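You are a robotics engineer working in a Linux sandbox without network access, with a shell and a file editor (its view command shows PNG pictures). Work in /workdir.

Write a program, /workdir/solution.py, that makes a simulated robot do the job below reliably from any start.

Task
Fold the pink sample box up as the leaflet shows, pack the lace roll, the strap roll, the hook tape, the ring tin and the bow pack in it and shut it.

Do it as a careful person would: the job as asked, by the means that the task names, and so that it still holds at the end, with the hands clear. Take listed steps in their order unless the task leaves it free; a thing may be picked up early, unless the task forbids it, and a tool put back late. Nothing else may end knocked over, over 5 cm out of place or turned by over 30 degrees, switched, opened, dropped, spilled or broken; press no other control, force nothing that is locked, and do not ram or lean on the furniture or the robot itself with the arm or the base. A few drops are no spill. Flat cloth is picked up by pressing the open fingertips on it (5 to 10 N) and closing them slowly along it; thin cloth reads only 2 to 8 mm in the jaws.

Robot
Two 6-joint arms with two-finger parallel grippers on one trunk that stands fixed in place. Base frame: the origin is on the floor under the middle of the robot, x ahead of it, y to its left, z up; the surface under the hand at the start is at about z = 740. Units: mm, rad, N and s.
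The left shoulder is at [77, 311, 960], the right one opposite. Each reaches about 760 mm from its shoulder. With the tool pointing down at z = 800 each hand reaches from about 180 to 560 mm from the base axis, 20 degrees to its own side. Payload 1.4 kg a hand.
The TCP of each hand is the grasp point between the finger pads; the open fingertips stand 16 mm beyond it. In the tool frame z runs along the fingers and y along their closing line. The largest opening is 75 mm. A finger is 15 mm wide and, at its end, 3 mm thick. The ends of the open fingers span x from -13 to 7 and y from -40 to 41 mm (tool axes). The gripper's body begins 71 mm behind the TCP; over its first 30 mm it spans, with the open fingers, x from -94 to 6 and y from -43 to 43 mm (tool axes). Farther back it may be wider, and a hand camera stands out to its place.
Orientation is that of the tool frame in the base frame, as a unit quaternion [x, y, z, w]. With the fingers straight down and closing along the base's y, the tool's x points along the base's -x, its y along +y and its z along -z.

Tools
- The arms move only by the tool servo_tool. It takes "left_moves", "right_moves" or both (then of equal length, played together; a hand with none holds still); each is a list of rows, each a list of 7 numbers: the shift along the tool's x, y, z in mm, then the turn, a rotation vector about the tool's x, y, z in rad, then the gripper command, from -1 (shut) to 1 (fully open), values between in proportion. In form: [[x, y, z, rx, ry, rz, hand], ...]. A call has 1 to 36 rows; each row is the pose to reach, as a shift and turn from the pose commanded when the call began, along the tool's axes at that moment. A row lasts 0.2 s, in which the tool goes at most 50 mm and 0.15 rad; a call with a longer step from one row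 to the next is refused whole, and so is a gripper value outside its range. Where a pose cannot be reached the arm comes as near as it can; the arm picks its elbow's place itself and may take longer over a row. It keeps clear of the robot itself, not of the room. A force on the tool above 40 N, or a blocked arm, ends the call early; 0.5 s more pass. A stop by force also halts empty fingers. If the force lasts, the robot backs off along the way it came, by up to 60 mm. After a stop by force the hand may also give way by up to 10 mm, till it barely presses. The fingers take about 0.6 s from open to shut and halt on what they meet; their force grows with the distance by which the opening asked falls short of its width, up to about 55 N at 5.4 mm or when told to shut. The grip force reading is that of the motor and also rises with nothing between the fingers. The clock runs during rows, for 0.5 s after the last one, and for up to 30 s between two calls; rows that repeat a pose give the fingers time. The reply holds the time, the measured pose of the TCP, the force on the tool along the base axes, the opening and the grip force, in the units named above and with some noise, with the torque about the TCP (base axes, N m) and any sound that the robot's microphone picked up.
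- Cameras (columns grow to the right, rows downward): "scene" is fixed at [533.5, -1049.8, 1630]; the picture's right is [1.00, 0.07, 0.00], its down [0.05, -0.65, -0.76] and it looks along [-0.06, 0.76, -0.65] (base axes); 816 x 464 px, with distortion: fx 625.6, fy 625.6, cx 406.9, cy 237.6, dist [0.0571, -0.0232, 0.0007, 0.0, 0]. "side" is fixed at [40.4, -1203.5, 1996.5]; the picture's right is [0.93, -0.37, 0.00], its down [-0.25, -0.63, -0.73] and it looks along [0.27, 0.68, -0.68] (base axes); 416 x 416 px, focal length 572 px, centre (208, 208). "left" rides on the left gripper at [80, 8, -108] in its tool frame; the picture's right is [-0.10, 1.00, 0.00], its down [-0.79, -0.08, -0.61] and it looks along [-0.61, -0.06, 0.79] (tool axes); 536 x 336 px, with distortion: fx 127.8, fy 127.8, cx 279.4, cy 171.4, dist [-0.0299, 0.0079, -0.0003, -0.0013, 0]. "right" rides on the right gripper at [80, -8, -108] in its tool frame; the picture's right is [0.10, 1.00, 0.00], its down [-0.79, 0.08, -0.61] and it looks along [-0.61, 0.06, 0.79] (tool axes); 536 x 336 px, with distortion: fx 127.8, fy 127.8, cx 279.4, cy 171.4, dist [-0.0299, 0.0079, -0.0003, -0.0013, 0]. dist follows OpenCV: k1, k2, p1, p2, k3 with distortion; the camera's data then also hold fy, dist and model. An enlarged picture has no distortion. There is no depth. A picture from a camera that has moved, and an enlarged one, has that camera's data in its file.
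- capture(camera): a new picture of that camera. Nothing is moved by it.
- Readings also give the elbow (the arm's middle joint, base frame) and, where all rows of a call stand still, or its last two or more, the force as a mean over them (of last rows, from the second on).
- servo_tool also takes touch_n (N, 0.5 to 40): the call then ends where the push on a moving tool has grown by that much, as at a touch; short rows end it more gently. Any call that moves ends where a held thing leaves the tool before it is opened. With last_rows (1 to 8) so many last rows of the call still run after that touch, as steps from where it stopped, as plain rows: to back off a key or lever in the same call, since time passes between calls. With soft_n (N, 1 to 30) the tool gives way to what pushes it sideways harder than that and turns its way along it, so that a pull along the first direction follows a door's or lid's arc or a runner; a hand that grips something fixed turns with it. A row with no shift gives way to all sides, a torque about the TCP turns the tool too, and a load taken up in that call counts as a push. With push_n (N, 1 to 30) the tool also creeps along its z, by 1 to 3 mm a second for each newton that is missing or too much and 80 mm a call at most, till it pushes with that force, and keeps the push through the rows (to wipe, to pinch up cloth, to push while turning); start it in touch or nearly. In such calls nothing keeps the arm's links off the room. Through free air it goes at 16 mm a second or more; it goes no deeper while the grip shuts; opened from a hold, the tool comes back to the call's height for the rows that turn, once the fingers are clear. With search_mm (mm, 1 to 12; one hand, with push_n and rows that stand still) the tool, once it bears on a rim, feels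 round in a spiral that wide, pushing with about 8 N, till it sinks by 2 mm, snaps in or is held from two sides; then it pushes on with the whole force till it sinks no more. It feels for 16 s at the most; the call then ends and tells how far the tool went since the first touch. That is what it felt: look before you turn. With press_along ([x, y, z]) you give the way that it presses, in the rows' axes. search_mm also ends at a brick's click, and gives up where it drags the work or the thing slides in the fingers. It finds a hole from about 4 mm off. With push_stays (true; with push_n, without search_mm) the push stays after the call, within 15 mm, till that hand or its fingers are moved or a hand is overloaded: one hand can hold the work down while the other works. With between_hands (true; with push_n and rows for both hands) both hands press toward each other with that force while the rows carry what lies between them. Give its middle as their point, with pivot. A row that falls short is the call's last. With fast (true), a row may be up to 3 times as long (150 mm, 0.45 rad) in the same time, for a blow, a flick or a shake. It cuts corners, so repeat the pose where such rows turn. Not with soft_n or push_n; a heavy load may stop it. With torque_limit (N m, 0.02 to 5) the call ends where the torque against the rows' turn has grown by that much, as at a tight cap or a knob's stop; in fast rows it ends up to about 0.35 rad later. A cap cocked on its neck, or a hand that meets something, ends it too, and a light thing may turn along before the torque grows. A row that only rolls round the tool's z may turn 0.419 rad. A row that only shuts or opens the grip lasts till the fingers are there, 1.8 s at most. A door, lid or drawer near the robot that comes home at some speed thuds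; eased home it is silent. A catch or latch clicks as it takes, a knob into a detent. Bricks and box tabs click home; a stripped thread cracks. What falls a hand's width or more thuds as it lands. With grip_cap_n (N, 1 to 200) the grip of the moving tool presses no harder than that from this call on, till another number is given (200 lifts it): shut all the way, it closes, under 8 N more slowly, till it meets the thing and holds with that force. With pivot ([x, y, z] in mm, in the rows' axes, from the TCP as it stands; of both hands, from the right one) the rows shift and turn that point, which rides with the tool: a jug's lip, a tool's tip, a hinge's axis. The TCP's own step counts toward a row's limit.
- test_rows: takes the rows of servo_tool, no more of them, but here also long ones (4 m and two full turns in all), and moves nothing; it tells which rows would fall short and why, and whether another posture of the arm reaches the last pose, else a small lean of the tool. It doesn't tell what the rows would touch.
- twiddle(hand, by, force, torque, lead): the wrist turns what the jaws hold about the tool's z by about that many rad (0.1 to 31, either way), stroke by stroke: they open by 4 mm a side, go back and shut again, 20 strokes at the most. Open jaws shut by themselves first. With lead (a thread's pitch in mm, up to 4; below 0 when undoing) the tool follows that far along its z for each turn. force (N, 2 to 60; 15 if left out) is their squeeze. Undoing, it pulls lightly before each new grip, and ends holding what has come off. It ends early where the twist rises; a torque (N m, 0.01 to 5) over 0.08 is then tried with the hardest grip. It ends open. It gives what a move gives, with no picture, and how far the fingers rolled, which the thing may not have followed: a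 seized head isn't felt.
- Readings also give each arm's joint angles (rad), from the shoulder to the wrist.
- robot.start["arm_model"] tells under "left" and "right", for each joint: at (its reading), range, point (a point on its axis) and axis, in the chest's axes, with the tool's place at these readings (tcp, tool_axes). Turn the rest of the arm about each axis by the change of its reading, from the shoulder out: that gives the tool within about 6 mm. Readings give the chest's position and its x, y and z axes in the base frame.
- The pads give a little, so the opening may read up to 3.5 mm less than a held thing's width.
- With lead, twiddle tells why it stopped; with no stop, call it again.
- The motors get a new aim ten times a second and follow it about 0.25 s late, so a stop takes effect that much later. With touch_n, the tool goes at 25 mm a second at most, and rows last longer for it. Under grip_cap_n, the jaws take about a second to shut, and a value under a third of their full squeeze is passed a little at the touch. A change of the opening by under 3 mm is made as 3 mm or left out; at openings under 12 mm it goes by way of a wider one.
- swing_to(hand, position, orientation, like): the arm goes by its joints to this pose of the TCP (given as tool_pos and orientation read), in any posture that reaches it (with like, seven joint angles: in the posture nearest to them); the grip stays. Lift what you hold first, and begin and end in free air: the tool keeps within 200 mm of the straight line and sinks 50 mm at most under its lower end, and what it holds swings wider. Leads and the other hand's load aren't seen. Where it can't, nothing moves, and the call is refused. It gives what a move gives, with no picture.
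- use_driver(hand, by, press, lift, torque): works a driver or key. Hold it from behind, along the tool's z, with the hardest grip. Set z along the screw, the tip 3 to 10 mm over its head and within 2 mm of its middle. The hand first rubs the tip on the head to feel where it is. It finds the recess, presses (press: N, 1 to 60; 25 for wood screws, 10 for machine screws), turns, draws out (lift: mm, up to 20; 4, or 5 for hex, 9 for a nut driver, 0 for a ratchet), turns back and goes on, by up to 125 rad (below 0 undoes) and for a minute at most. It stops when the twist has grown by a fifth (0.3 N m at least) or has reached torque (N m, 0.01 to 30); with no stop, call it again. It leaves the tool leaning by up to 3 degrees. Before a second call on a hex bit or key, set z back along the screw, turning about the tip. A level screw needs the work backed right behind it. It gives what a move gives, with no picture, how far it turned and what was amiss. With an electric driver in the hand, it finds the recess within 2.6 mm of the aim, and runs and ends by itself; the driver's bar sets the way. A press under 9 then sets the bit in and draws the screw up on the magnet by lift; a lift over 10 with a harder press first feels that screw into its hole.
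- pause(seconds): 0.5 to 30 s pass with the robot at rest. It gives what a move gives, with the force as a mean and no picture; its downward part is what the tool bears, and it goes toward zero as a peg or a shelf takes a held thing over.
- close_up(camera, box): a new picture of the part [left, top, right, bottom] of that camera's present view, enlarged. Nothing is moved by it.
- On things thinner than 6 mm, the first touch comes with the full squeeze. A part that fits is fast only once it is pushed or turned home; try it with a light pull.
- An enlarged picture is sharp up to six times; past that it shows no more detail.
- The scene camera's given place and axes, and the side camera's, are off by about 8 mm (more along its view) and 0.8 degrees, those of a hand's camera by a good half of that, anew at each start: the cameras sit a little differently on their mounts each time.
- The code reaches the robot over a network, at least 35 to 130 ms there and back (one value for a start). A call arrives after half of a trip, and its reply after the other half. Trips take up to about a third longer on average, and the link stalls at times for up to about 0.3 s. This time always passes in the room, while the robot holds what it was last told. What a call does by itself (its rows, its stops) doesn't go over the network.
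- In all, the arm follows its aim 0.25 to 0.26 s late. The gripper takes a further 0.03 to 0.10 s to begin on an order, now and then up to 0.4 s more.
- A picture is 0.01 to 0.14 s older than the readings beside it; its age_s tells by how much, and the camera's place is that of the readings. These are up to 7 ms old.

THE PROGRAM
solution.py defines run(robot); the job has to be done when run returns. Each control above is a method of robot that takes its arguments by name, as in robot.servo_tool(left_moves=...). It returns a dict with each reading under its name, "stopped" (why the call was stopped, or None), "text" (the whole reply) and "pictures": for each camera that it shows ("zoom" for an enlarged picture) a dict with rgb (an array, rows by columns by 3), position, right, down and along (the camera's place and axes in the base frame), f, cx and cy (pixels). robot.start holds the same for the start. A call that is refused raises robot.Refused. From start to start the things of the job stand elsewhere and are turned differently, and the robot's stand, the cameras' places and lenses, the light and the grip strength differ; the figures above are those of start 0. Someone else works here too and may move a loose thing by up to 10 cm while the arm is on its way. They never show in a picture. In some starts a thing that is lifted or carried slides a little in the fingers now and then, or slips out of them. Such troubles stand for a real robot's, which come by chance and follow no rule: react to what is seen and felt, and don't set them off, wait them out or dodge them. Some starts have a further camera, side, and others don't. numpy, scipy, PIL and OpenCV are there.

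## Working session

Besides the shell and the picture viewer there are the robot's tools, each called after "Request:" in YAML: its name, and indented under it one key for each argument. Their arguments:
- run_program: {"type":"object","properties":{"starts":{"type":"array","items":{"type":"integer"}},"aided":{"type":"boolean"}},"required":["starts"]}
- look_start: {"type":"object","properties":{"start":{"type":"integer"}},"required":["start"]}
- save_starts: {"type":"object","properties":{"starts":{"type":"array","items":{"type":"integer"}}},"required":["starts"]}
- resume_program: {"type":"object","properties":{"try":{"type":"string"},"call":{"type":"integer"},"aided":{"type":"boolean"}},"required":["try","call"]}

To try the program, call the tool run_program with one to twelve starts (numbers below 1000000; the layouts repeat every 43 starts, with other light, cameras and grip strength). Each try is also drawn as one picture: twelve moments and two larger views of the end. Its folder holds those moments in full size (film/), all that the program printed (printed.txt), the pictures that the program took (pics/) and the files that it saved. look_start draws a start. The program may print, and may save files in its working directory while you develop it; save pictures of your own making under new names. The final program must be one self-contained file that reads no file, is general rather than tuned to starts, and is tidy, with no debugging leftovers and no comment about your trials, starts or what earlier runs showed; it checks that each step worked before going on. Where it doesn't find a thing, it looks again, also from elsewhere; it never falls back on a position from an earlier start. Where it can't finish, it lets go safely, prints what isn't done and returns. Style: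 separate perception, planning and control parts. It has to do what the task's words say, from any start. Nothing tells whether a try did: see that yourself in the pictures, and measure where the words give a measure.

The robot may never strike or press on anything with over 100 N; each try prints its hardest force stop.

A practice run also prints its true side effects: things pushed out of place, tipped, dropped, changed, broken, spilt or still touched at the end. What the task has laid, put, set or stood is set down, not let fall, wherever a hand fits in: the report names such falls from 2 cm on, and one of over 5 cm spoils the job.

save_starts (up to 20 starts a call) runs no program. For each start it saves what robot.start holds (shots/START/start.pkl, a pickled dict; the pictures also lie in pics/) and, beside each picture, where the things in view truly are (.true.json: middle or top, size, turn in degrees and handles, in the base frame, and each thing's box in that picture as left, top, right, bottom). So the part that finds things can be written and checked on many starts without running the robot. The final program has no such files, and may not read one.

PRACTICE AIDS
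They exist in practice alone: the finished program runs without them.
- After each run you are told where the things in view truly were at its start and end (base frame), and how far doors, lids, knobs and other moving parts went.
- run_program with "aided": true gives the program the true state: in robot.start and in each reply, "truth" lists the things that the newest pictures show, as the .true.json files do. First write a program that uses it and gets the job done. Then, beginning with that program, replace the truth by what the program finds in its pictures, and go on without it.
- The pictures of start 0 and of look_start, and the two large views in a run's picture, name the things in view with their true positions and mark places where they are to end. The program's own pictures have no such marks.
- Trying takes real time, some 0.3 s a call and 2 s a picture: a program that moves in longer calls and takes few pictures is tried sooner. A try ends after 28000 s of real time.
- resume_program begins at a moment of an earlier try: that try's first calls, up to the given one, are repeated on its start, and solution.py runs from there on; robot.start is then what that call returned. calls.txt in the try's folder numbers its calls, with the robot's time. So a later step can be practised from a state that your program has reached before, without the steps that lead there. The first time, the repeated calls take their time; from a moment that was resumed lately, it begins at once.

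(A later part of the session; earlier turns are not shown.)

```bash
cd /workdir; cat n/e_plan.py
```

```text
# ---------------------------------------------------------------------------
# Planning: the choice among hand poses, and ways between them
# ---------------------------------------------------------------------------

MAX_LEAD = 135          # how far a command may lie beyond the tool before the arm counts as blocked
UNFIT = 10              # a cost from which on a move is not made


def trunk_gap(balls):
    """Distance of a hand from the trunk and the plate that carries the shoulders."""
    hand = balls[..., :len(GUARD_BALLS) + 2, :]
    return np.min(length(np.maximum(np.abs(hand[..., :3] - [30, 0, 620]) - [120, 420, 305], 0)) - hand[..., 3], -1)


def mutual_gap(first, second):
    """The least distance from each set of balls in `first` (..., ball, 4) to the set `second`."""
    a, b = first[..., :3], second[:, :3]
    squares = np.sum(a * a, -1)[..., None] + np.sum(b * b, -1) - 2 * a @ b.T
    return np.min(np.min(np.sqrt(np.maximum(squares, 0)) - second[:, 3], -1) - first[..., 3], -1)


def shortfall(value, enough, least):
    """0 from `enough` up, 1 at `least`, and steeply more below that."""
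    lack = np.maximum(0.0, (enough - value) / (enough - least))
    return lack ** 2 + 10 * lack * (lack > 1)


def arms_flaw(first, second):
    return 2 * shortfall(mutual_gap(first, second), 50, 12)


class Stage:
    """An aim, the box as it is at that moment, and the panels that the fingers may touch."""

    def __init__(self, aim, carton, touching=(), width=None, margin=0):
        self.aim, self.carton, self.touching, self.margin = aim, carton, touching, margin
        self.width = aim.width if width is None else width


class Sketch:
    """Stages as arrays, with how near each brings the hand to the card."""

    def __init__(self, stages):
        self.tools, self.tips, self.forces = (np.array([getattr(s.aim, key) for s in stages]) for key in ("tool", "tip", "force"))
        self.frames = np.array([stage.carton.frames for stage in stages])
        self.hands = hand_balls([stage.width for stage in stages])
        balls = np.concatenate([carry(self.tools[:, None], self.hands[..., :3]), self.hands[..., 3:]], -1)
        gaps = card_gaps(self.frames, balls) - np.array([stage.margin for stage in stages])[:, None, None]
        fingers = len(FINGER_BALLS)
        touched = np.array([[name in stage.touching for name in NAMES] for stage in stages])
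        self.card = np.maximum(shortfall(gaps[..., fingers:].min((1, 2)), 20, 2),
                               shortfall((gaps[..., :fingers].min(2) + 1000 * touched).min(1), 8, 1))


class Need:
    """The variants of a move for one hand, and perhaps of a helping move for the other, in one state of the box."""

    def __init__(self, carton, moves, helpers=()):
        self.place = carton.place
        self.moves, self.helpers = (self.sketched(group, carton) for group in (moves, helpers))

    @staticmethod
    def sketched(moves, carton):
        groups = {arm: list(group) for arm, group in itertools.groupby(moves, lambda move: move.arm)}
        return {arm: (group, Sketch([stage for move in group for stage in move.stages(carton)])) for arm, group in groups.items()}


def parking(arm):
    return pose(frame([0.25, 0, -1], x=-X), [250, 420 * arm.sign, 970])


def lookouts(arm):
    """Poses from which the hand's camera overlooks the table."""
    return [pose(frame([lean, 0, -1], x=-X), [x, y * arm.sign, z])
            for x, y, z, lean in ((300, 230, 1030, 0.1), (390, 270, 1020, 0.6), (390, 150, 990, 0.3), (370, 420, 1000, 0.4))]


class Planner:
    FLAWS = "reach", "lead", "card", "table", "support", "furniture", "things", "trunk", "arms"

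    def __init__(self, room, arms):
        self.room, self.arms = room, arms
        self.random, self.whim = np.random.default_rng(0), 0        # with some whim, a move that has failed is not chosen for ever

    def other(self, arm):
        return self.arms[arm is self.arms[0]]

    @staticmethod
    def envelope(arm):
        """The arm's guard envelope where it is, and where it is commanded to be."""
        return arm.kin.balls(np.array([arm.q, arm.wanted]), GUARD_BALLS).reshape(-1, 4)

    def flaws(self, arm, sketch, other=None, spare=(), motion=np.eye(4)):
        """For each stage (moved along with the box) a row of its FLAWS, and the arm's guard envelope there."""
        room, fingers, links = self.room, len(FINGER_BALLS), len(LINK_BALLS)
        tools, forces = motion @ sketch.tools, sketch.forces @ motion[:3, :3].T
        rest, margin = arm.joints(tools)
        flaws, guards = np.zeros((len(tools), len(self.FLAWS))), np.zeros((len(tools), 2 * (len(GUARD_BALLS) + links), 4))
        flaws[:, 0] = shortfall(margin, 0.3, 0.02)
        some = margin > -0.02
        if some.any():
            tools, forces, tips, rest = tools[some], forces[some], sketch.tips[some], rest[some]
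            ordered = arm.pushing(rest, tips, forces)[0]
            lead = length(arm.kin.forward(ordered)[:, :3, 3] - arm.kin.forward(rest)[:, :3, 3])
            balls = arm.kin.balls(arm.kin.solve(tools)[0], sketch.hands[some])
            envelopes = [arm.kin.balls(q, GUARD_BALLS) for q in (rest, ordered)]
            guards[some] = np.concatenate(envelopes, 1)
            flaws[some, 1:] = np.stack([
                1.5 * shortfall(-lead, -70, -MAX_LEAD) + shortfall(arm.kin.margin(ordered), 0.1, 0.01) * (lead > 1),
                sketch.card[some] + shortfall(card_gaps(motion @ sketch.frames[some], balls[:, -links:]).min((1, 2)), 20, 2),
                shortfall(np.min(balls[:, fingers:, 2] - balls[:, fingers:, 3], 1) - room.height, 25, 6),
                shortfall(carry(tools, tips)[:, 0] - room.near_edge, 25, 8) * (forces[:, 2] < -8),
                shortfall(np.minimum(room.leaflet_gaps(balls), room.shelf_gaps(balls)).min(1), 30, 8),
                shortfall(room.thing_gaps(balls, spare).min(1), 12, 2),
                shortfall(np.minimum(*map(trunk_gap, envelopes)), 45, 15),
                0 * lead if other is None else arms_flaw(guards[some], other)], 1)
        return flaws, guards

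    def rate(self, arm, moves, sketch, *more):
        """(cost, move, guard envelope, flaws) for the variants of a move, cheapest first."""
        flaws, guards = self.flaws(arm, sketch, *more)
        worst = flaws.reshape(len(moves), -1, len(self.FLAWS)).max(1)
        costs = worst.sum(1) + [move.dislike for move in moves] + self.whim * self.random.uniform(-0.5, 0.5, len(moves))
        return sorted(zip(costs, moves, guards.reshape(len(moves), -1, 4), worst), key=lambda entry: entry[0])

    def alone(self, need, spare=(), motion=np.eye(4)):
        """The variants of a move for one hand, rated with the other one parked."""
        rated = []
        for arm, group in need.moves.items():
            idle = self.other(arm)
            rated += self.rate(arm, *group, idle.kin.balls(idle.joints(parking(idle))[0], GUARD_BALLS), spare, motion)
        return sorted(rated, key=lambda entry: entry[0])

    def meet(self, need, spare=(), place=None):
        """The least cost at which a need is met (with the box at another place), and the move and helper for it."""
        motion = np.eye(4) if place is None else place @ inverse(need.place)
        if not need.helpers:
            return *self.alone(need, spare, motion)[0][:2], None
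        best = UNFIT, None, None
        for arm, group in need.moves.items():
            moves = [entry for entry in self.rate(arm, *group, None, spare, motion) if entry[0] < best[0]]
            if moves:
                helpers = self.rate(self.other(arm), *need.helpers[self.other(arm)], None, spare, motion)[:200]
                costs, guards = (np.array([entry[k] for entry in helpers]) for k in (0, 2))
                for cost, move, swept, _ in moves:
                    count = np.searchsorted(costs, best[0] - cost)
                    totals = cost + costs[:count] + arms_flaw(guards[:count], swept)
                    if count and totals.min() < best[0]:
                        best = totals.min(), move, helpers[totals.argmin()][1]
        return best

    def picks(self, carton, thing):
        """The cheapest grasp of each kind for picking a thing up, with its cost."""
        picks, hands = {}, itertools.product(self.arms, Grasp.LEANS)
        for cost, grasp, _, _ in self.alone(Grasp.need(hands, carton, thing, thing.place, (24, 14)), [thing]):
            picks.setdefault(grasp.kind, (cost, grasp))
        return picks

    def grasps(self, carton, thing, places):
        """The least cost of taking a thing to one of some places (each with its dislike), and the two grasps for it."""
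        picks, best = self.picks(carton, thing), (UNFIT, None, None)
        least = min(cost for cost, _ in picks.values())
        hands = [hand for hand in itertools.product(self.arms, Grasp.LEANS)
                 if any(cost < least + 4 and kind[:2] == hand for kind, (cost, _) in picks.items())]
        for place, dislike in sorted(places, key=lambda entry: entry[1]):
            if least + dislike < best[0]:
                for cost, grasp, _, _ in self.alone(Grasp.need(hands, carton, thing, place, (9,)), [thing]):
                    if dislike + cost + picks[grasp.kind][0] < best[0]:
                        best = dislike + cost + picks[grasp.kind][0], picks[grasp.kind][1], grasp
        return best

    # -- where to work on the box --

    def sweep(self, carton, place):
        """The box on its way to a place."""
        return [carton.placed(between(carton.place, place, share)) for share in np.linspace(0, 1, 7)]

    def berth(self, centres, radius, sweep):
        """How much room things at these places have to spare beside the box, on its way and at its end."""
        balls = np.c_[centres[:, :2], np.full(len(centres), self.room.height + 10), np.full(len(centres), radius)]
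        gaps = card_gaps(np.array([carton.frames for carton in sweep]), balls).min(1)
        return np.minimum(gaps[1:].min(0) - 14, gaps[-1] - 40)

    def in_the_way(self, sweep):
        return [thing for thing in self.room.loose_things if self.berth(thing.place[None, :3, 3], thing.radius, sweep)[0] < 0]

    def overhang(self, place, on_table):
        """By how much the box is too near the table's edge: with its base, if all that has to lie on it, else with its middle."""
        return self.room.near_edge - (Carton(place).corners("base")[:, 0].min() if on_table else place[0, 3] - 55)

    def passable(self, sweep, on_table):
        """Whether the box stays clear of the leaflet on its way, and ends well on the table."""
        gaps = self.room.leaflet_gaps(np.array([np.c_[edge_points(step), np.zeros(len(EDGES))] for step in sweep])).min(1)
        return gaps[-1] >= 20 and gaps.min() >= min(15, gaps[0] - 1) and self.overhang(sweep[-1].place, on_table) <= -15

    def place_beside(self, carton, thing):
        """A place near by where the box is less in the way of picking up a thing, if there is one."""
        def cost(place):
            return min(cost for cost, _ in self.picks(carton.placed(place), thing).values())

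        best = cost(carton.place) - 1, None
        for distance, angle in itertools.product((55, 110), np.arange(8) * np.pi / 4):
            sweep = self.sweep(carton, shifted(carton.place, distance * heading(angle)))
            if self.passable(sweep, True) and not self.in_the_way(sweep):
                best = min(best, (cost(sweep[-1].place) + distance / 100, sweep[-1].place), key=lambda entry: entry[0])
        return best[1]

    def best_place(self, carton, needs, on_table, may_turn, unrest):
        """Where the first need is met and, as far as can be, the later ones; the things that are in the way there.

        `unrest` is the dislike of leaving the box about where it is.
        """
        x, y, yaw = *carton.place[:2, 3], yaw_of(carton.place)
        side = 1 if np.cos(yaw) < 0 else -1
        yaws = (90 + side * (90 + np.arange(-40, 41, 10))) * DEG if may_turn else [yaw]
        places = [level(x, side * y, self.room.height, yaw) for x in range(350, 531, 20) for y in (0, 40, 80, 130) for yaw in yaws]
        candidates = []
        for place in [carton.place] + places:
            sweep = self.sweep(carton, place)
            effort = 0 if place is carton.place else 0.8 + length(place[:2, 3] - [x, y]) / 300 + abs(wrapped(yaw_of(place) - yaw)) / 2
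            if self.passable(sweep, on_table) if effort else self.overhang(place, on_table) <= 0:
                things = self.in_the_way(sweep)
                candidates.append((effort + 0.4 * len(things) + unrest * (effort < 0.95), place, things))
        best = np.inf, None, None
        for cost, place, things in sorted(candidates, key=lambda candidate: candidate[0]):
            for index, need in enumerate(needs):
                if cost < best[0]:
                    more = self.meet(need, things, place)[0]
                    cost += 0.6 * min(more, 3.5) if index else 1.5 * more if more < UNFIT else np.inf
            if cost < best[0]:
                best = cost, place, things
        return best[1:]

    # -- ways through the air --

    def risks(self, tools):
        """For each pose of an open hand, the dislike of being near where the box may be after all."""
        hand = hand_balls(75)
        balls = np.insert(carry(tools[:, None], hand[:, :3]), 3, hand[:, 3], -1)
        gaps = [card_gaps(carton.frames, balls).min((1, 2)) for carton in self.room.rivals]
        return np.minimum(shortfall(np.min(gaps + [np.full(len(tools), np.inf)], 0), 25, 2), 2.5)

    def raised(self, arm, tool, height):
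        """Joints within reach that have the fingertips about this high over the table, or higher."""
        lift = max(0, self.room.height + height - apply(tool, TIP)[2])
        return arm.kin.within(arm.joints(shifted(tool, Z * lift))[0], 0.03)

    def ways(self, arm, start, goal, height):
        """Joint waypoints from over one pose to over another, each way with its dislike."""
        first, last = self.raised(arm, start, height), self.raised(arm, goal, height)
        yield 0, [first, last]
        middle = arm.pose_at((first + last) / 2)
        aside = cross(Z, unit(goal[:3, 3] - start[:3, 3] + 1e-3 * Y))
        for shift in (90, -90, 170, -170):
            yield abs(shift) / 600, [first, self.raised(arm, shifted(middle, aside * shift), height), last]
        yield 0.2, [first, np.r_[first[:5], last[5]], last]
        yield 0.3, [first, np.r_[last[:5], first[5]], last]
        yield 0.5, [first] + [np.r_[q[0], -0.1, 1.3, 1.2, np.pi / 2, q[5]] for q in (first, last)] + [last]

    def route(self, arm, aim, carton, load=None):
        """The best way to over an aim, clear of the box, the room and the other arm. A load is carried low."""
        best, least, other = None, np.inf, self.envelope(self.other(arm))
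        rim = None if load is None else apply(inverse(arm.aim.tool), load.corners())
        for height in (85, 130, 200, 270) if load is None else (25, 50, 70, 130, 180, 225):
            for cost, way in self.ways(arm, arm.aim.tool, aim.tool, height):
                cost += height / (500 if load is None else 150)
                if cost > least:
                    continue
                tools = arm.pose_at(np.vstack([np.linspace(a, b, 3 + int(25 * np.abs(b - a).max())) for a, b in zip(way, way[1:])]))
                stages = [Stage(Aim(tool), carton, width=aim.width if load is None else arm.width) for tool in tools]
                cost += self.flaws(arm, Sketch(stages), other, [load])[0].max(0)[1:].sum()
                low = carry(tools, TIP)[:, 2].min() - self.room.height
                if load is None:
                    cost += shortfall(low, 70, 45) + self.risks(tools[::2]).max()
                else:
                    balls = np.pad(carry(tools[:, None], rim), ((0, 0), (0, 0), (0, 1)))
                    gap = min(card_gaps(carton.frames, balls).min(), self.room.thing_gaps(balls, [load]).min(),
                              self.room.leaflet_gaps(balls).min(), balls[..., 2].min() - self.room.height)
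                    cost += shortfall(gap, 16, 8) + 1.5 * (balls[..., 0].mean(1).min() < self.room.near_edge + 5)
                if cost < least:
                    best, least = way, cost
        return best, least

    def viewpoints(self, camera, carton, points, heights):
        """Clear poses for a hand, and the share of some points that its camera has in view from each."""
        arm, random, tools = camera.arm, np.random.default_rng(0), []
        for _ in range(900):
            down = -Z + np.r_[random.uniform(-0.65, 0.65, 2), 0]
            point = [random.uniform(300, 560), arm.sign * random.uniform(-100, 280), self.room.height + random.uniform(*heights)]
            tools.append(aim_tip(frame(down, x=heading(random.uniform(-np.pi, np.pi))), np.array(point)).tool)
        shares = np.array([camera.put(tool).in_clear_field(points).mean() for tool in tools])
        tools, shares = np.array(tools)[shares > 0.4], shares[shares > 0.4]
        flaws = self.flaws(arm, Sketch([Stage(Aim(tool), carton, width=75) for tool in tools]), self.envelope(self.other(arm)))[0]
        return tools[flaws.sum(1) < 0.1], shares[flaws.sum(1) < 0.1]

    def inspection_pose(self, camera, carton, names, elsewhere):
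        """A pose, not far from the hand's present one, from which the inner faces of some panels and the rest of the box show."""
        arm, points = camera.arm, edge_points(carton)
        wanted = points[np.isin(EDGES[:, 0], [index for index, name in enumerate(NAMES) if any(hangs_on(name, n) for n in names)])]
        tools, shares = self.viewpoints(camera, carton, np.vstack([points[::6], np.resize(wanted, (50, 3))]), (85, 230))
        if not len(tools):
            return arm.aim.tool
        eyes = np.array([camera.put(tool).camera[:3, 3] for tool in tools])
        costs = length(eyes - wanted.mean(0)) / 200 + length(arm.joints(tools)[0] - arm.q) / 3 - 5 * shares + self.risks(tools)
        costs += np.maximum(0, 130 - length(eyes[:, None] - points).min(1)) / 40
        costs += 3 * elsewhere * (length(eyes - camera.put(arm.true()).camera[:3, 3]) < 90)
        if carton.folds[names[0]] > 40:
            facing = unit(eyes - carton.corners(names[0]).mean(0)) @ carton.frame(names[0])[:3, 2]
            costs += 4 * np.maximum(0, np.abs(facing - 0.55) - 0.25)
        return tools[costs.argmin()]

    def sighting_poses(self, camera, blank, count):
        """Varied poses from which a hand's camera sees much of the blank's outline, the highest first."""
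        arm, tools = camera.arm, self.viewpoints(camera, blank, edge_points(blank), (75, 150))[0]
        joints, chosen = arm.joints(tools)[0], [int(tools[:, 2, 3].argmax())]
        apart = length((joints[:, None] - joints) * [1.5, 1.5, 1.5, 1, 1, 0.4])
        while len(chosen) < count:
            chosen.append(int(apart[chosen].min(0).argmax()))
        order = [chosen.pop(0)]
        while chosen:
            order.append(chosen.pop(int(apart[order[-1], chosen].argmin())))
        return tools[order]
```

```bash
cd /workdir; cat n/e_moves.py
```

```text
# ---------------------------------------------------------------------------
# Planning: the moves, each in many variants. A move has an arm, a dislike,
# and stages by which it is judged.
# ---------------------------------------------------------------------------

def crease_of(carton, name, along=0.0):
    """A point of a panel's crease, and the way out from it while the panel lies flat."""
    panel = PANELS[name]
    T = carton.frame(panel.parent)
    return apply(T, panel.crease + panel.axis * (panel.edge @ panel.axis + along)), T[:3, :3] @ panel.out


def peak_for(rest):
    """How far a crease has to be bent so that it springs back to this angle."""
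    return rest / 0.66 + 14


class Straddle:
    """One hand across a crease: one finger stands on the parent panel, the other lifts the edge."""

    TILT = 32
    LEANS = -12, -6, 0, 6, 12

    def __init__(self, arm, name, side, lean, along, press=22):
        self.arm, self.name, self.side, self.lean, self.along = arm, name, side, lean, along
        self.effort = 1.3 if name == "lid flap" else 1.08 if "wing" in name else 1      # short, wide panels are stiffer
        self.press = press * self.effort
        self.panels = (name, "inner wall") if name == "wall top" else (name,)
        self.depth = sum(PANELS[panel].depth for panel in self.panels)
        self.dislike = abs(lean) / 60 + (lean / 24) ** 2 + abs(along) / 300 + (22 - press) / 8

    def strain(self):
        """Press and squeeze harder from now on."""
        gain = min(1.12, 1.3 / self.effort)
        self.effort, self.press = gain * self.effort, gain * self.press

    def rest(self, carton):
        return sum(carton.folds[panel] for panel in self.panels)

    def axes(self, out, tilt):
        return frame(out * sind(tilt) - Z * cosd(tilt), y=(out * cosd(tilt) + Z * sind(tilt)) * self.side) \
            @ rot(self.lean * DEG * Y)

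    def stand(self, carton, tilt, inset, height, width, press=0, ask=None):
        """The inner fingertip `inset` inside the crease and `height` over the card."""
        crease, out = crease_of(carton, self.name, self.along)
        axes = self.axes(out, tilt)
        tip = np.array([5 * np.clip(-10 * axes[2, 0], -1, 1), -self.side * width / 2, 16])
        return aim_tip(axes, crease - out * inset + Z * (CARD / 2 + height), ask, -Z * press, tip)

    def clasp(self, carton, angle, radius, ask=None):
        """The fingers flat on both faces of the panel, their tips `radius` from the crease."""
        crease, out = crease_of(carton, self.name, self.along)
        return aim_tip(self.axes(out, angle - 90), crease + radius * (out * cosd(angle) + Z * sind(angle)), ask)

    def inset(self, rest):
        return min(68 - self.depth * cosd(rest), 0.7 * self.depth)

    def span(self, rest, tilt):
        """The opening at which the edge stays where it met the outer finger."""
        inset = self.inset(rest)
        rise = min(0.85, (max(0, self.depth * sind(rest) - 2) + inset * sind(tilt)) / self.depth)
        return self.depth * np.sqrt(1 - rise ** 2) + inset * cosd(tilt)

    def opening(self, inset, angle):
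        """The opening at which the fully tilted hand has the panel at this angle."""
        beyond = (angle - 90 - self.TILT) * DEG
        if beyond < 0:
            return inset * cosd(self.TILT) - self.depth * np.sin(beyond) + CARD / 2
        return inset * (cosd(self.TILT) - sind(self.TILT) * np.tan(beyond)) + CARD / 2 / np.cos(beyond)

    def limits(self, rest, peak, squeeze):
        """The least opening and the force of a stroke. At the wall top, the standing finger must not be drawn over the crease."""
        least = self.opening(self.inset(rest), peak)
        if self.name == "wall top":
            return max(least, np.interp(rest, (11, 17), (51, 43))), min(squeeze, 16)
        return least, squeeze * self.effort

    def stances(self, carton, inset, steps):
        touch = self.panels + (PANELS[self.name].parent,)
        return [Stage(self.stand(carton, tilt, inset, 0, width, self.press), carton, touch, width) for tilt, width in steps]

    def stages(self, carton):
        return self.stances(carton, self.inset(self.rest(carton)), ((-5, 75), (self.TILT, 45), (self.TILT, 25)))

    @classmethod
    def need(cls, arms, carton, name):
        """At the wall top, the broad back of the standing finger has to pass between the ears."""
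        middle, reach = (-20, 6) if name == "wall top" else (0, 25 if "wing" in name else 56)
        return Need(carton, [cls(arm, name, side, lean, side * middle + along * reach, press) for arm in arms for side in (1, -1)
                             for lean in cls.LEANS for along in (-1, -0.5, 0, 0.5, 1) for press in (22, 19.5)])


class Overfold(Straddle):
    """The same grip from farther inside: the outer fingertip passes over the crease and presses the panel down."""

    LEANS = -24, -16, -8, 0, 8, 16, 24

    @property
    def lag(self):
        """By how many degrees the panel stays behind the jaws, because the arm gives way."""
        return 12 if "wing" in self.name else 20

    @property
    def utmost(self):
        """Beyond this the fingertip slips past the panel's edge."""
        return 171 if "wing" in self.name else 172

    def inset(self, rest):
        return min(69 - self.depth * cosd(rest), 44 if "wing" in self.name else 52)

    def stages(self, carton):
        return self.stances(carton, self.inset(self.rest(carton)), ((10, 75), (self.TILT, 28)))


class Clasp:
    """A standing panel between the fingers: to draw the box to a place by it, or to bend it back."""

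    def __init__(self, grip, ends):
        self.arm, self.grip, self.ends = grip.arm, grip, ends
        self.dislike = abs(grip.lean) / 60 + abs(grip.along) / 150

    def aim(self, carton, height=0, ask=None):
        return shifted_aim(self.grip.clasp(carton, carton.folds[self.grip.name], 17, ask), Z * height)

    def stages(self, carton):
        return [Stage(self.aim(state), state, (self.grip.name,), 30) for state in self.ends]

    @classmethod
    def need(cls, arms, names, states):
        return Need(states[0], [cls(Straddle(arm, name, side, lean, along), states) for arm in arms for name in names
                                for side in (1, -1) for lean in range(-30, 31, 10) for along in (-30, 0, 30)])


class Hold:
    """Fingertips pressed on a panel that lies on the table: both if the hand stands level, else shut."""

    def __init__(self, arm, spot, turn, lean, press, tilt=0, places=()):
        self.arm, self.spot, self.turn, self.lean, self.tilt, self.press = arm, spot, turn, lean, tilt, press
        self.width, self.places = 0 if tilt else 60, places
        self.dislike = np.hypot(lean, tilt) / 60 + 0.2 * bool(tilt)

    def aim(self, carton, height=0, pressing=False):
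        axes = carton.place[:3, :3] @ frame(-Z, x=heading(self.turn * DEG)) @ rot([self.tilt * DEG, self.lean * DEG, 0])
        tip = np.array([5 * np.clip(-10 * axes[2, 0], -1, 1), -3 * np.sign(axes[2, 1]) * bool(self.tilt), 16])
        return aim_tip(axes, apply(carton.place, [*self.spot, CARD + height]), self.width, -Z * self.press * pressing, tip)

    def stages(self, carton):
        flat = [name for name in ("base", "front wall", "wall top", "inner wall", "back wall", "lid") if abs(carton.folds[name]) < 10]
        return [Stage(self.aim(state, 0, True), state, flat, margin=self.press / 2)
                for state in [carton] + [carton.placed(place) for place in self.places]]

    @classmethod
    def options(cls, arms, spots, press, tilts=(0,), places=()):
        return [cls(arm, spot, turn, lean, press, tilt, places) for arm in arms for spot in spots for turn in range(0, 360, 30)
                for lean in (-24, -12, 0, 12, 24) for tilt in tilts]


def roles(arms, carton, direction):
    """The arm on the side to which this direction of the box points, and the other one."""
    return arms[::-1] if (carton.place[:3, :3] @ direction)[1] < 0 else arms


class Roll:
    """An ear taken from above between the fingers and turned about its crease."""

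    def __init__(self, arm, name, side, lean, first):
        self.arm, self.name, self.side, self.lean, self.first = arm, name, side, lean, first
        self.last = 154 if "back" in name else 143
        self.dislike = abs(lean) / 50 + (first / 40 if first < 30 else 0)

    def aim(self, carton, angle):
        return self.around(carton.folded({self.name: angle, PANELS[self.name].parent: 88 if angle > 30 else 94}))

    def around(self, carton):
        panel, T = PANELS[self.name], carton.frame(self.name)
        up = X * np.sign(panel.edge[0])
        axes = frame(-up, x=panel.out * self.side) @ rot(self.lean * DEG * Y)
        return aim_tip(T[:3, :3] @ axes, apply(T, panel.crease + up * 125 + panel.out * (34 + 6 * self.side)))

    def entry(self, carton, height=0):
        """The hand turned as for the first angle, but with its open jaws round the ear as that stands."""
        return aim_tip(self.aim(carton, self.first).tool[:3, :3], apply(self.around(carton).tool, TIP) + Z * height, 44)

    def stages(self, carton):
        touch = (self.name, PANELS[self.name].parent)
        return [Stage(self.entry(carton), carton, touch)] + \
            [Stage(self.aim(carton, a), carton.folded({self.name: a}), touch, 20) for a in (self.first, self.last, 70)]

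    @classmethod
    def need(cls, arms, carton, name):
        rest = carton.folds[name]
        rolls = [cls(arm, name, side, lean, first) for arm in arms for side in (1, -1) for lean in range(-24, 25, 8)
                 for first in ((0, 10, 20) if rest < 15 else (rest,))]
        spots = [(x, y) for x in (-40, 40) for y in (-150, -110, -40, 40, 160, 240)]
        return Need(carton, rolls, Hold.options(arms, spots, 12))


class RollOver:
    """The leading fingertip lifts the front strip by its edge, stands the wall up and rolls the rest in."""

    # inset from the crease, height, tilt, opening, push inward, push down; the wall's fold and the strip's
    LIFT = [(-88, 4, -25, 0, 4, 0, 0, 27), (-81, 17, -25, 0, 4.6, 0, 0, 42), (-72, 30, -25, 0, 4.3, -0.5, 6, 53),
            (-60, 43, -25, 0, 4, -1, 14, 59), (-46, 53, -25, 0, 4, -1, 26, 61), (-31, 61, -25, 0, 4, 0, 37, 63),
            (-14, 66, -25, 0, 3.8, 1.3, 50, 65), (6, 67, -18, 0, 3.2, 2.6, 66, 66), (28, 63, -6, 0, 1.8, 4.2, 87, 68)]
    # A curled strip stays between the open jaws while the outer finger lifts the wall.
    CARRY = [(inset, height, -25, 75, 5.5 * sind(wall), -5.5 * cosd(wall), wall, 100)
             for inset, height, wall in ((27, 35, 14), (32, 46, 30), (42, 59, 50), (54, 66, 70), (65, 68, 88))]
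    # The jaws open over the strip, and the outer finger comes down behind the wall.
    CATCH = [(31, 62, -6, 50, 1.2, 4.2, 88, 70), (33, 55, -25, 50, 0.8, 5.5, 86, 80), (34, 52, -24, 44, 0.6, 6, 86, 84)]
    # After a carry the jaws narrow instead, and the inner finger comes down on the strip.
    NARROW = [(37, 61, -25, 44, 5.5, 0, 88, 100), (35, 52, -24, 44, 5, 6, 88, 100), (34, 52, -24, 44, 2.5, 7, 88, 100)]
    ROLL = [(36, 44, -18, 42, 0.5, 8), (34, 33, -10, 39, 0.5, 10), (29, 23, -3, 34, 0, 10), (23, 14, 0, 27, 0, 7), (20, 9, 0, 23, 0, 3)]
    PANELS = "front wall", "wall top", "inner wall", "left front ear", "right front ear"
    FALLEN = [(0, 40, 0), (14, 58, 0), (32, 58, 0), (50, 58, 0), (13, 55, 58), (52, 55, 60), (14, 108, 9)]       # how they may spring back

    def __init__(self, arm, side, lean, along):
        self.arm, self.grip = arm, Straddle(arm, "front wall", side, lean, along)
        self.dislike = self.grip.dislike + abs(along) / 100

    def aim(self, carton, step, ask=None):
        inset, height, tilt, width, inward, down = step[:6]
        aim = self.grip.stand(carton, tilt, inset, height - CARD, width, ask=width if ask is None else ask)
        aim.force, aim.tip = inward * carton.place[:3, 1] - down * Z, aim.tip * [1, -1 if width > 70 else 1, 1]
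        return aim

    def from_rest(self, carton):
        """The lift's steps from where the strip's edge rests now; a strip that is folded more takes a lower arc."""
        wall, strip = carton.folds["front wall"], carton.folds["wall top"] + carton.folds["inner wall"]
        if strip > 85:
            steps = [step for step in self.CARRY if step[6] > min(wall, 80) - 10]
            return [(steps[0][0] - gap, steps[0][1], -25, 75, 0, 0, wall, strip) for gap in (26, 12)] + steps
        _, y, z = apply(inverse(carton.place) @ carton.frame("inner wall"), PANELS["inner wall"].edge)
        inset, height, scale = y - PANELS["front wall"].crease[1], max(3, z - 17), 1 - max(0, strip - 60) / 160
        return [(inset - gap, height, -25, 0, 0, 0, wall, strip) for gap in (20, 8)] + \
            [(step[0] * scale, step[1] * scale, *step[2:]) for step in self.LIFT if step[0] * scale > inset or step[6] > 80]

    @classmethod
    def lack(cls, carton):
        """By how many degrees the wall and its strip fall short of standing by themselves."""
        return 255 - sum(carton.folds[name] for name in cls.PANELS[:3])

    def stages(self, carton):
        if self.lack(carton) < 0:
            return [Stage(self.aim(carton, (10, height, 0, 14, 0, 20)), carton, self.PANELS) for height in (10, 48)]
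        steps = self.from_rest(carton)
        return [Stage(self.aim(carton, step), carton.folded({"front wall": step[6], "wall top": step[7], "inner wall": 0}), self.PANELS)
                for step in steps[1:-2:3] + steps[-1:] + self.CATCH[1:2]]

    @classmethod
    def need(cls, arms, carton):
        arm, helper = roles(arms, carton, -Y)
        holds = Hold.options([helper], list(itertools.product((-20, 0, 20), (20, 35))), 20, (-25, 0, 25))
        return Need(carton, [cls(arm, side, lean, along) for side in (1, -1) for lean in range(-24, 25, 8) for along in (-20, 0, 20)],
                    holds if cls.lack(carton) >= 0 else ())


class WingLift:
    """A standing wing lightly between the fingers, in which it may swivel, carried up along the lid's arc."""

    TOP = 56

    def __init__(self, arm, name, side, lean, follow):
        self.arm, self.follow = arm, follow
        self.grip = Straddle(arm, name, side, lean, 20 * PANELS[name].axis[1])
        self.dislike = abs(lean) / 60 + (1 - follow) / 2

    @staticmethod
    def raised(carton, angle):
        return carton.folded({"back wall": 0.75 * angle, "lid": 0.25 * angle})

    def aim(self, carton, angle, ask=None):
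        flat = self.raised(carton, 0)
        clasp = self.grip.clasp(flat, carton.folds[self.grip.name], 15)
        T = self.raised(carton, angle).frame("lid")
        tool = T @ inverse(flat.frame("lid")) @ clasp.tool
        swivel = about(carton.place[:3, 0], apply(tool, [0, 0, 6]), -(1 - self.follow) * angle * DEG)
        return Aim(swivel @ tool, ask, T[:3, 2] * min(1.5, angle / 25))

    def stages(self, carton):
        return [Stage(self.aim(carton, a), self.raised(carton, a), (self.grip.name,), 20) for a in (0, self.TOP / 2, self.TOP)]

    @classmethod
    def need(cls, arms, carton):
        arm, helper = roles(arms, carton, Y)
        return Need(carton, [cls(arm, name, side, lean, follow) for name in ("right lid wing", "left lid wing") for side in (1, -1)
                             for lean in (-20, -10, 0, 10, 20) for follow in (0.2, 0.5, 0.8)],
                    Hold.options([helper], list(itertools.product((-30, 0, 30), (10, 40))), 12, (-20, 0, 20)))


class Chock:
    """One fingertip pressed on the table and the other one against a wall, so that the box cannot slide that way."""

    TILT, WIDTH = -40, 36

    def __init__(self, grip, facing):
        """The hand is turned as for a grip, and stands in line with one so far along the opposite wall."""
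        self.arm, self.grip, self.along = grip.arm, grip, -facing

    def aim(self, carton, height=0, pressing=False):
        crease, out = crease_of(carton, self.grip.name, self.along)
        axes = self.grip.axes(out, self.TILT)
        tip = [5 * np.clip(-10 * axes[2, 0], -1, 1), (self.WIDTH / 2 + 3) * self.grip.side, 16]
        away = (self.WIDTH + 6) * cosd(self.TILT) + min(1.3 * height, 30)
        return aim_tip(axes, crease + out * away + Z * (height - CARD / 2), self.WIDTH, -Z * 14 * pressing, tip)


class LidPush:
    """Fingertips under the lid's front corner, then on its outer face ever nearer to the hinge."""

    # back wall's fold, lid's fold, the tip's distance from the hinge (0: under the corner), tilt, push, extra push down
    RAISE = [(10, 2, 0, -30, 0.3, 0), (23, 6, 0, -30, 0.8, 0), (35, 8, 0, -30, 1, 0), (48, 11, 131, -30, 1.3, 0),
             (65, 12, 122, -30, 1.5, 0.3), (80, 12, 92, -30, 2, 1), (90, 13, 62, -30, 3, 1.5), (90, 22, 48, -28, 4, 1.5)]
    SHUT = [(90, lid, 52, -30, 4, 0) for lid in (20, 31, 42, 52, 60)]
    BEAR = (90, 63, 50, -30, 3.5, 5)            # the rear fingertip comes to bear on the hinge
    RESTS = [{"back wall": wall, "lid": lid} for wall in (45, 58, 70, 30, 15) for lid in (8, 30, 52, 72)]

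    def __init__(self, arm, side, lean, along, shutting):
        self.arm, self.grip = arm, Straddle(arm, "back wall", side, lean, along)
        self.steps, self.width = (self.RAISE[:-1], Chock.WIDTH) if shutting else (self.RAISE, 0)
        self.dislike = abs(lean) / 60 + abs(along) / 100

    @staticmethod
    def state(carton, step):
        return carton.folded({"back wall": step[0], "lid": step[1]})

    def aim(self, carton, step):
        distance, tilt, push, down = step[2:]
        T, out, lid = self.state(carton, step).frame("lid"), carton.place[:3, 1], PANELS["lid"]
        point = apply(T, [self.grip.along, lid.crease[1] + (distance or lid.depth), 0])
        if not distance:
            point = point + 22 * (out * sind(tilt) - Z * cosd(tilt))
        tip = [0, -(self.width / 2 + 3) * self.grip.side, 16]
        return aim_tip(self.grip.axes(out, tilt), point, self.width, push * T[:3, 2] - down * Z, tip)

    def from_rest(self, carton):
        """The steps from where the lid rests now."""
        wall, lid = carton.folds["back wall"], carton.folds["lid"]
        distance = np.interp(wall + lid, *zip(*[(step[0] + step[1], step[2]) for step in self.RAISE if step[2]]))
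        first = (wall, lid, distance * (wall + lid > 60), -30, 0, 0)
        return [first] + [step for step in self.steps if step[0] + step[1] > wall + lid + 8]

    def stages(self, carton):
        steps, touch = self.from_rest(carton), ("lid", "lid flap", "back wall")
        stages = [Stage(self.aim(carton, step), self.state(carton, step), touch) for step in steps[::-2] + steps[:1]]
        if self.width:
            aims = [self.aim(carton, self.BEAR)] + [Chock(self.grip, facing).aim(carton, 0, True) for facing in (-30, 30)]
            stages += [Stage(aim, self.state(carton, self.BEAR), touch) for aim in aims]
        return stages

    @classmethod
    def need(cls, arms, carton, shutting):
        arm, helper = roles(arms, carton, Y)
        variants = list(itertools.product((1, -1), range(-24, 25, 8), (-1, 0, 1)))
        helpers = [Tuck(helper, side, lean, 30 * along) for side, lean, along in variants] if shutting else \
            Hold.options([helper], list(itertools.product((-20, 0, 20), (-20, 0))), 16, (-25, 0, 25))
        return Need(carton, [cls(arm, side, lean, 25 * along, shutting) for side, lean, along in variants], helpers)


class Tuck:
    """A hand that first chocks the box in front, then takes the lid's corner: a fingertip on the lid, one on the flap."""

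    INSET = 28          # of the fingertip on the lid, from the flap's crease
    # the lid's fold, the flap's, the outer fingertip's distance from the crease, push down, push inward
    LEAD = [(67, 96, 26, 1, 1.6), (67, 129, 26, 0.8, 3.2), (72, 129, 26, 0.8, 3.2), (78, 124, 25, 0.8, 3)]
    # the lid's fold, tilt, opening, push down
    PRESS = [(82, -20, 27, 2), (83, -14, 42, 2.5), (85, -14, 60, 3), (88, -16, 60, 3.5), (90, -16, 60, 5)]

    def __init__(self, arm, side, lean, along):
        self.arm, self.grip = arm, Straddle(arm, "front wall", side, lean, along)
        self.dislike = self.grip.dislike + abs(along) / 100

    def point(self, carton, name, beyond, lid, flap=0):
        """A point of the outer face of the lid or its flap, so far beyond the crease between them."""
        T = carton.folded({"back wall": 90, "lid": lid, "lid flap": flap}).frame(name)
        return apply(T, [-self.grip.along, PANELS["lid flap"].crease[1] + beyond, 0])

    def on_lid(self, carton, lid, tilt, width, down=0, inward=0):
        grip, way = self.grip, carton.place[:3, 1]
        axes = grip.axes(-way, tilt)
        tip = np.array([5 * np.clip(-10 * axes[2, 0], -1, 1), -grip.side * width / 2, 16])
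        return aim_tip(axes, self.point(carton, "lid", -self.INSET, lid), width, inward * way - down * Z, tip)

    def pinch(self, carton, lid, flap, reach):
        """The tilt and the opening with which the outer fingertip lies on the flap."""
        span = self.point(carton, "lid flap", reach, lid, flap) - self.point(carton, "lid", -self.INSET, lid)
        return np.arcsin(span[2] / length(span)) / DEG, length(span)

    def corner(self, carton, step):
        return self.on_lid(carton, step[0], *self.pinch(carton, *step[:3]), *step[3:])

    def stages(self, carton):
        aims = self.on_lid(carton, 60, -10, 70), self.corner(carton, self.LEAD[-1]), self.on_lid(carton, *self.PRESS[-1])
        return [Stage(Chock(self.grip, facing).aim(carton, 0, True), carton, NAMES) for facing in (-25, 25)] + \
            [Stage(aim, LidPush.state(carton, (90, lid)), NAMES) for aim, lid in zip(aims, (60, 78, 90))]


class Grasp:
    """The fingers round a thing that stands at some place: to pick it up there, or to set it down."""

    LEANS = -50, -43, -35, -24, -12, 0, 12, 24, 36

    def __init__(self, arm, thing, place, turn, lean, play):
        self.arm, self.thing, self.place, self.turn, self.lean = arm, thing, place, turn, lean
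        self.span = thing.size[int(turn % 180 == 0)]
        self.width = min(75, self.span + play)
        self.kind = arm, lean, self.span        # what has to stay the same while the thing is held
        self.dislike = abs(lean) / 80 + 0.5 * (self.span > 56) + 0.3 * (10 < play < 20)

    def aim(self, height=0, ask=None, place=None):
        place = self.place if place is None else place
        axes = place[:3, :3] @ frame(-Z, x=heading(self.turn * DEG)) @ rot(self.lean * DEG * Y)
        return aim_tip(axes, place[:3, 3] + Z * (10.5 + 6 * abs(sind(self.lean)) + height), ask, tip=np.array([-1, 0, 9]))

    def stages(self, carton):
        return [Stage(self.aim(height), carton, ("base",), self.width) for height in (0, 14, 55)]

    @classmethod
    def need(cls, hands, carton, thing, place, plays):
        """`hands` are pairs of an arm and a lean."""
        return Need(carton, [cls(arm, thing, place, turn, lean, play) for arm, lean in hands
                             for turn in range(0, 360, 20 if thing.is_round else 90) for play in plays])


def lies_inside(carton, thing):
    """Whether a thing is in the box and leaves room for the lid's wings and flap."""
    x, y = apply(inverse(carton.place), thing.corners()).T[:2]
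    return np.abs(x).max() < 93 and -66 < y.min() and y.max() < 79


def lies_apart(place, things):
    """Whether a thing at this place cannot be lying on a packed one."""
    return all(length(other.place[:2, 3] - place[:2, 3]) > 40 for other in things if other.packed)


def slots(carton, thing, things):
    """Free places in the box, each with its dislike: the middle for the smallest thing, the corners for the others."""
    def free(spots):
        places = [(carton.place @ level(x, y + 2, CARD, yaw), dislike + yaw / 4) for x, y, dislike in spots
                  for yaw in ([0] if thing.is_round else [0, np.pi / 2])]
        return [(place, dislike) for place, dislike in places if lies_apart(place, things)
                and all(other.gaps(np.pad(thing.corners(place), ((0, 0), (0, 1)))).min() > 4 for other in things if other.packed)]

    smallest = thing.radius == min(other.radius for other in things)
    return free([(x, y, 1.0 * smallest) for x in (-55, 55) for y in (-33, 33)] + [(0, 0, 1.5 * (not smallest))]) or \
        free([(x, y, 1 - np.hypot(x, y) / 70) for x in range(-60, 61, 10) for y in range(-36, 37, 9)])[::-1]


def stretch(arm, spots):
    """How far, in units of dislike, some spots lie beyond the easy reach of an upright hand."""
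    return np.maximum(0, length(spots[..., :2] - arm.kin.origin[:2]) - 430) / 100


def free_spots(planner, thing, sweep, taker=None):
    """Places on the table for a thing, each with its dislike: out of the box's way, and near the arm that is to take it."""
    room = planner.room
    spots = plane_grid(np.arange(max(room.near_edge + 50, 240), 650, 30), np.arange(room.ends[0] + 55, room.ends[1] - 60, 30),
                       room.height).reshape(-1, 3)
    balls = np.c_[spots, np.full(len(spots), thing.radius)]
    berth = planner.berth(spots, thing.radius, sweep)
    free = (berth > 0) & (room.thing_gaps(balls, [thing]) > 32) & (room.leaflet_gaps(balls) > 70)
    stretches = [stretch(arm, spots) for arm in planner.arms]
    dislikes = length(spots - thing.place[:3, 3]) / 400 + np.maximum(0, 70 - berth) / 60 + np.min(stretches, 0)
    if taker is not None:
        dislikes = stretch(taker, spots) * 2 + stretch(planner.other(taker), spots) + np.maximum(0, 30 - berth) / 60
    return [(level(*spots[i], yaw), dislikes[i]) for i in np.flatnonzero(free)[np.argsort(dislikes[free])[:8]]
            for yaw in ([0] if thing.is_round else np.arange(4) * np.pi / 4)]
```

```bash
cd /workdir; cat w/rp.py w/q4.py; cat w/mk.py; python3 w/lg.py 98 26 | tail -14 | cut -c1-260; grep "== state" runs/098_start26/log.txt | tail -5; grep "== state" runs/098_start20/log.txt | tail -5
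```

```text
"""Replay helpers: exec this; then R=Replay(run,start); R.view(i)"""
import sys,glob,pickle,cv2,numpy as np,copy
sys.path.insert(0,'/workdir/w'); import mock
ns=mock.load(open('/workdir/w/draw.py').read()); globals().update({k:v for k,v in ns.items() if not k.startswith('__') and k!='run'})
class Replay:
    def __init__(s,run,start=None):
        s.dir=glob.glob('/workdir/runs/%03d_start%s'%(run,'*' if start is None else start))[0]; s.start=int(s.dir.split('start')[-1])
        s.log=pickle.load(open(s.dir+'/log.pkl','rb')); s.shots=s.log['shots']
        s.job=Job(mock.Mock(s.start if s.start<20 else 0)); LOG['job']=s.job; s.eyes=s.job.eyes
        if 'kin' in s.log:
            for a,k in zip(s.job.arms,s.log['kin']): vars(a.kin).update(k)
    def index(s,n): return [x['n'] for x in s.shots].index(n)
    def view(s,i,calib=None):
        x=s.shots[i]; LOG['job']=s.job; restore(s.job,x['state']); LOG['truth']=x['truth']; LOG['fresh']=x['fresh']; LOG['n']=x['n']
        if calib is not None:
            LOG['gauge']=calib.get('gauge',np.eye(4)); vars(s.job.room).update(calib['room'])
            for a,d in zip(s.job.arms,calib['arms']):
                for k in 'mount offsets flex eye cast'.split(): setattr(a,k,d[k])
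        p=dict(x['picture']); p['rgb']=cv2.imdecode(p['rgb'],1); arm=s.job.arms[x['side']=='right']
        s.job.rig.call=lambda *a,**k: dict(pictures=dict(zoom=p))
        return s.eyes.shoot(arm)
exec(open('/workdir/w/rp.py').read())
R=Replay(96,15); job=R.job; restore(job,R.log['states'][1033]); a=job.arms[0]; c=job.carton
print(c.place[:3,3],yaw_of(c.place)/DEG)
t=Tuck(a,1,0,30); ch=Chock(t.grip,Straddle(job.arms[1],'back wall',-1,0,25))
for pressing in (False,True):
    aim=ch.aim(c,0,pressing); q=a.nearest(aim); o=a.pushing(q,aim.tip,aim.force)[0]
    b=a.kin.balls(o,GUARD_BALLS); print(o.round(2),a.kin.margin(o),trunk_gap(b)); T,p,_=a.kin.chain(o); print(T.round(2)); print(p.round())
    print(b.round())
print(a.kin.range)
"""mk.py [final] | [extra.py] [run:start:call] : build solution.py"""
import sys,glob,pickle,zlib,base64
parts=''.join(open(f).read() for f in sorted(glob.glob('/workdir/n/*.py')))
if sys.argv[1:]!=['final']:
    parts+=open('/workdir/w/practice.py').read()
    for a in sys.argv[1:]:
        if ':' in a:
            r,st,n=map(int,a.split(':')); s=pickle.load(open('/workdir/runs/%03d_start%d/log.pkl'%(r,st),'rb'))['states'][n]
            parts+='RESUME.append(%r)\n'%base64.b64encode(zlib.compress(pickle.dumps(s)))
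        else: parts+=open(a).read()
open('/workdir/solution.py','w').write(parts)
719 best_place from cost 3.1: (array([490., 80.]), 150) [] 9s
719 >> draw Clasp(l front wall 1 L-10 A0) cost 0 {rfe=86}.
733 >> raise_panel (r right lid wing 1 L0 A12.5) 55 128 cost 0.2. {rlw=25} d3s19p128 61.8/14 50.1/6; {rlw=64} d2s19p128 reached 59.4/12 33.3/0 20.4/0;.
765 >> crease Overfold(r right lid wing 1 L0 A0) 94 cost 0.1. {rlw=96}
784 >> raise_panel (r left lid wing -1 L0 A25) 55 128 cost 0.4.. d3s19p128 reached 59.4/16 24.0/0; {llw=22} d3s19p128 60.9/21 33.0/22; {llw=31} d2s19p128 53.4/13 30.3/20 30.3/20; {llw=65} d2s19p128 reached 45.9/7 20.1/1 20.1/0;.
837 >> crease Overfold(r left lid wing -1 L0 A0) 94 cost 0.1 {lbe=2} {lbe=29 llw=94} {rfe=80 lbe=86}.
864 >> crease_lid WingLift(r left lid wing -1 L-20 A20 follow=0.2) Hold(l L0 (30, 10) T60 t0) cost 0.7.. {bw=14}
889 >> stand_lid LidPush(r back wall -1 L-16 A0) Hold(l L0 (-20, 0) T30 t25) cost 2.3..
910 route left cost 2.7 {bw=44 lid=4}
914 >> transfer Grasp(l L0 T100) Grasp(l L0 T20) cost 0 [392. 382.] -> [421. 97.] [55. 35.] [0.90 lace roll - moved [0. 0.]]. [0.88 lace roll - moved [1. 0.]]
936 >> transfer Grasp(l L-24 T160) Grasp(l L-24 T40) cost 0.8 [621. 206.] -> [550. 91.] [-55. -31.] [0.89 strap roll - moved [1. 1.]]. [0.84 strap roll - moved [0. 1.]]
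959 >> transfer Grasp(r L-35 T80) Grasp(r L-35 T120) cost 1.2 [ 436. -396.] -> [459. 152.] [ 55. -31.] [0.87 hook tape - moved [2. 0.]]. [0.81 hook tape - moved [-2. 0.]]
980 >> transfer Grasp(r L-43 T200) Grasp(r L-43 T20) cost 2.4 [ 533. -336.] -> [486. 94.] [0. 2.] [0.59 ring tin - moved [-1.5 4.5]]. [0.38 ring tin - moved [2.5 0.5]]
1002 FAILED packing the bow pack Trouble('the hands cannot get it into the box')
1002/1814s == state: bow pack(4.5,)
1002/1814s == state: bow pack(4.5,)
1002/1814s == state: bow pack(4.5,)
1002/1814s == state: bow pack(8,)
1002/1814s == state: packing the bow pack
965/1849s == state: bow pack(4.5,)
965/1849s == state: bow pack(4.5,)
965/1849s == state: bow pack(4.5,)
965/1849s == state: bow pack(8,)
965/1849s == state: packing the bow pack
```

```bash
cd /workdir; python3 w/lg.py 98 21 | tail -24 | cut -c1-260; ls runs/098_start21 runs/098_start21/film; grep "== state" runs/098_start21/log.txt | tail -8
```

```text
283 >> crease Overfold(l right side 1 L0 A0) 88 cost 0. {rs=79 ls=85}.. {rs=83}.
325 >> crease Overfold(l right side 1 L0 A28) 88 cost -0.2......
368 >> fold_ear Roll(l right front ear -1 L0 first=0) Hold(r L0 (-40, 160) T0 t0) cost 0.. {rfe=80}
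397 >> fold_ear Roll(l left front ear 1 L0 first=10) Hold(r L12 (-40, 160) T330 t0) cost 1.2.. {lfe=82}
423 best_place from cost 10: (array([370., 40.]), 180) ['ring tin', 'bow pack'] 30s
423 >> transfer Grasp(r L0 T100) Grasp(r L0 T80) cost 1.5 [ 448. -137.] -> [ 510. -372.] [-390. 334.] [0.79 ring tin - moved [-2.5 1.5]] [0.80 ring tin - moved [-0.5 0.5]]
442 >> transfer Grasp(r L0 T0) Grasp(r L0 T180) cost 1 [ 421. -313.] -> [ 390. -372.] [-289. 399.] [0.85 bow pack - moved [-1.2 2.8]] [0.92 bow pack - moved [1.8 0.8]]
459 >> draw Clasp(l left side 1 L-10 A0) cost 0..
477 >> fold_ear Roll(r left back ear 1 L0 first=0) Hold(l L12 (40, -150) T60 t0) cost 0.2.. {rs=87 lbe=86}
503 >> fold_ear Roll(r right back ear -1 L8 first=20) Hold(l L0 (-40, -150) T90 t0) cost 1.2 {ls=88}. {rbe=86}
530 >> raise_panel (l wall top 1 L0 A-14) 20 100 cost 0. {wt=11} d3s18p100 reached 66.0/13 52.9/7; {wt=16} d2s18p100 66.0/15 55.2/6; {wt=21} d2s19p100 reached 64.9/15 54.1/6 45.1/6;.
572 best_place from cost 10: None [] 25s... {ls=86}
596 things lace roll - 0.83; strap roll - 0.80; hook tape - 0.85; ring tin - 0.53; bow pack - 0.86
596 best_place from cost 10: None [] 24s. {rbe=88}..
623 things lace roll - 0.83; strap roll - 0.79; hook tape - 0.84; ring tin - 0.53; bow pack - 0.86
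623 best_place from cost 10: None [] 23s....
650 things lace roll - 0.83; strap roll - 0.78; hook tape - 0.84; ring tin - 0.53; bow pack - 0.86
650 best_place from cost 10: None [] 23s... {iw=-3}
677 things lace roll - 0.84; strap roll - 0.79; hook tape - 0.84; ring tin - 0.52; bow pack - 0.87
677 best_place from cost 10: None [] 22s....
704 things lace roll - 0.84; strap roll - 0.78; hook tape - 0.84; ring tin - 0.52; bow pack - 0.87
704 best_place from cost 10: None [] 21s....
731 things lace roll - 0.83; strap roll - 0.78; hook tape - 0.83; ring tin - 0.52; bow pack - 0.86
731 FAILED locking the front wall Trouble('it does not stay as it should')
runs/098_start21:
calls.txt
film
film.png
log.pkl
log.txt
pics
printed.txt
solution.py

runs/098_start21/film:
00_0s.png
01_50s.png
02_92s.png
03_151s.png
04_212s.png
05_335s.png
06_465s.png
07_676s.png
08_810s.png
09_1001s.png
10_1177s.png
11_1434s.png
530/1005s == state: bending up the wall top
572/1074s == state: locking the front wall
596/1131s == state: locking the front wall
623/1193s == state: locking the front wall
650/1254s == state: locking the front wall
677/1315s == state: locking the front wall
704/1375s == state: locking the front wall
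731/1433s == state: locking the front wall
```

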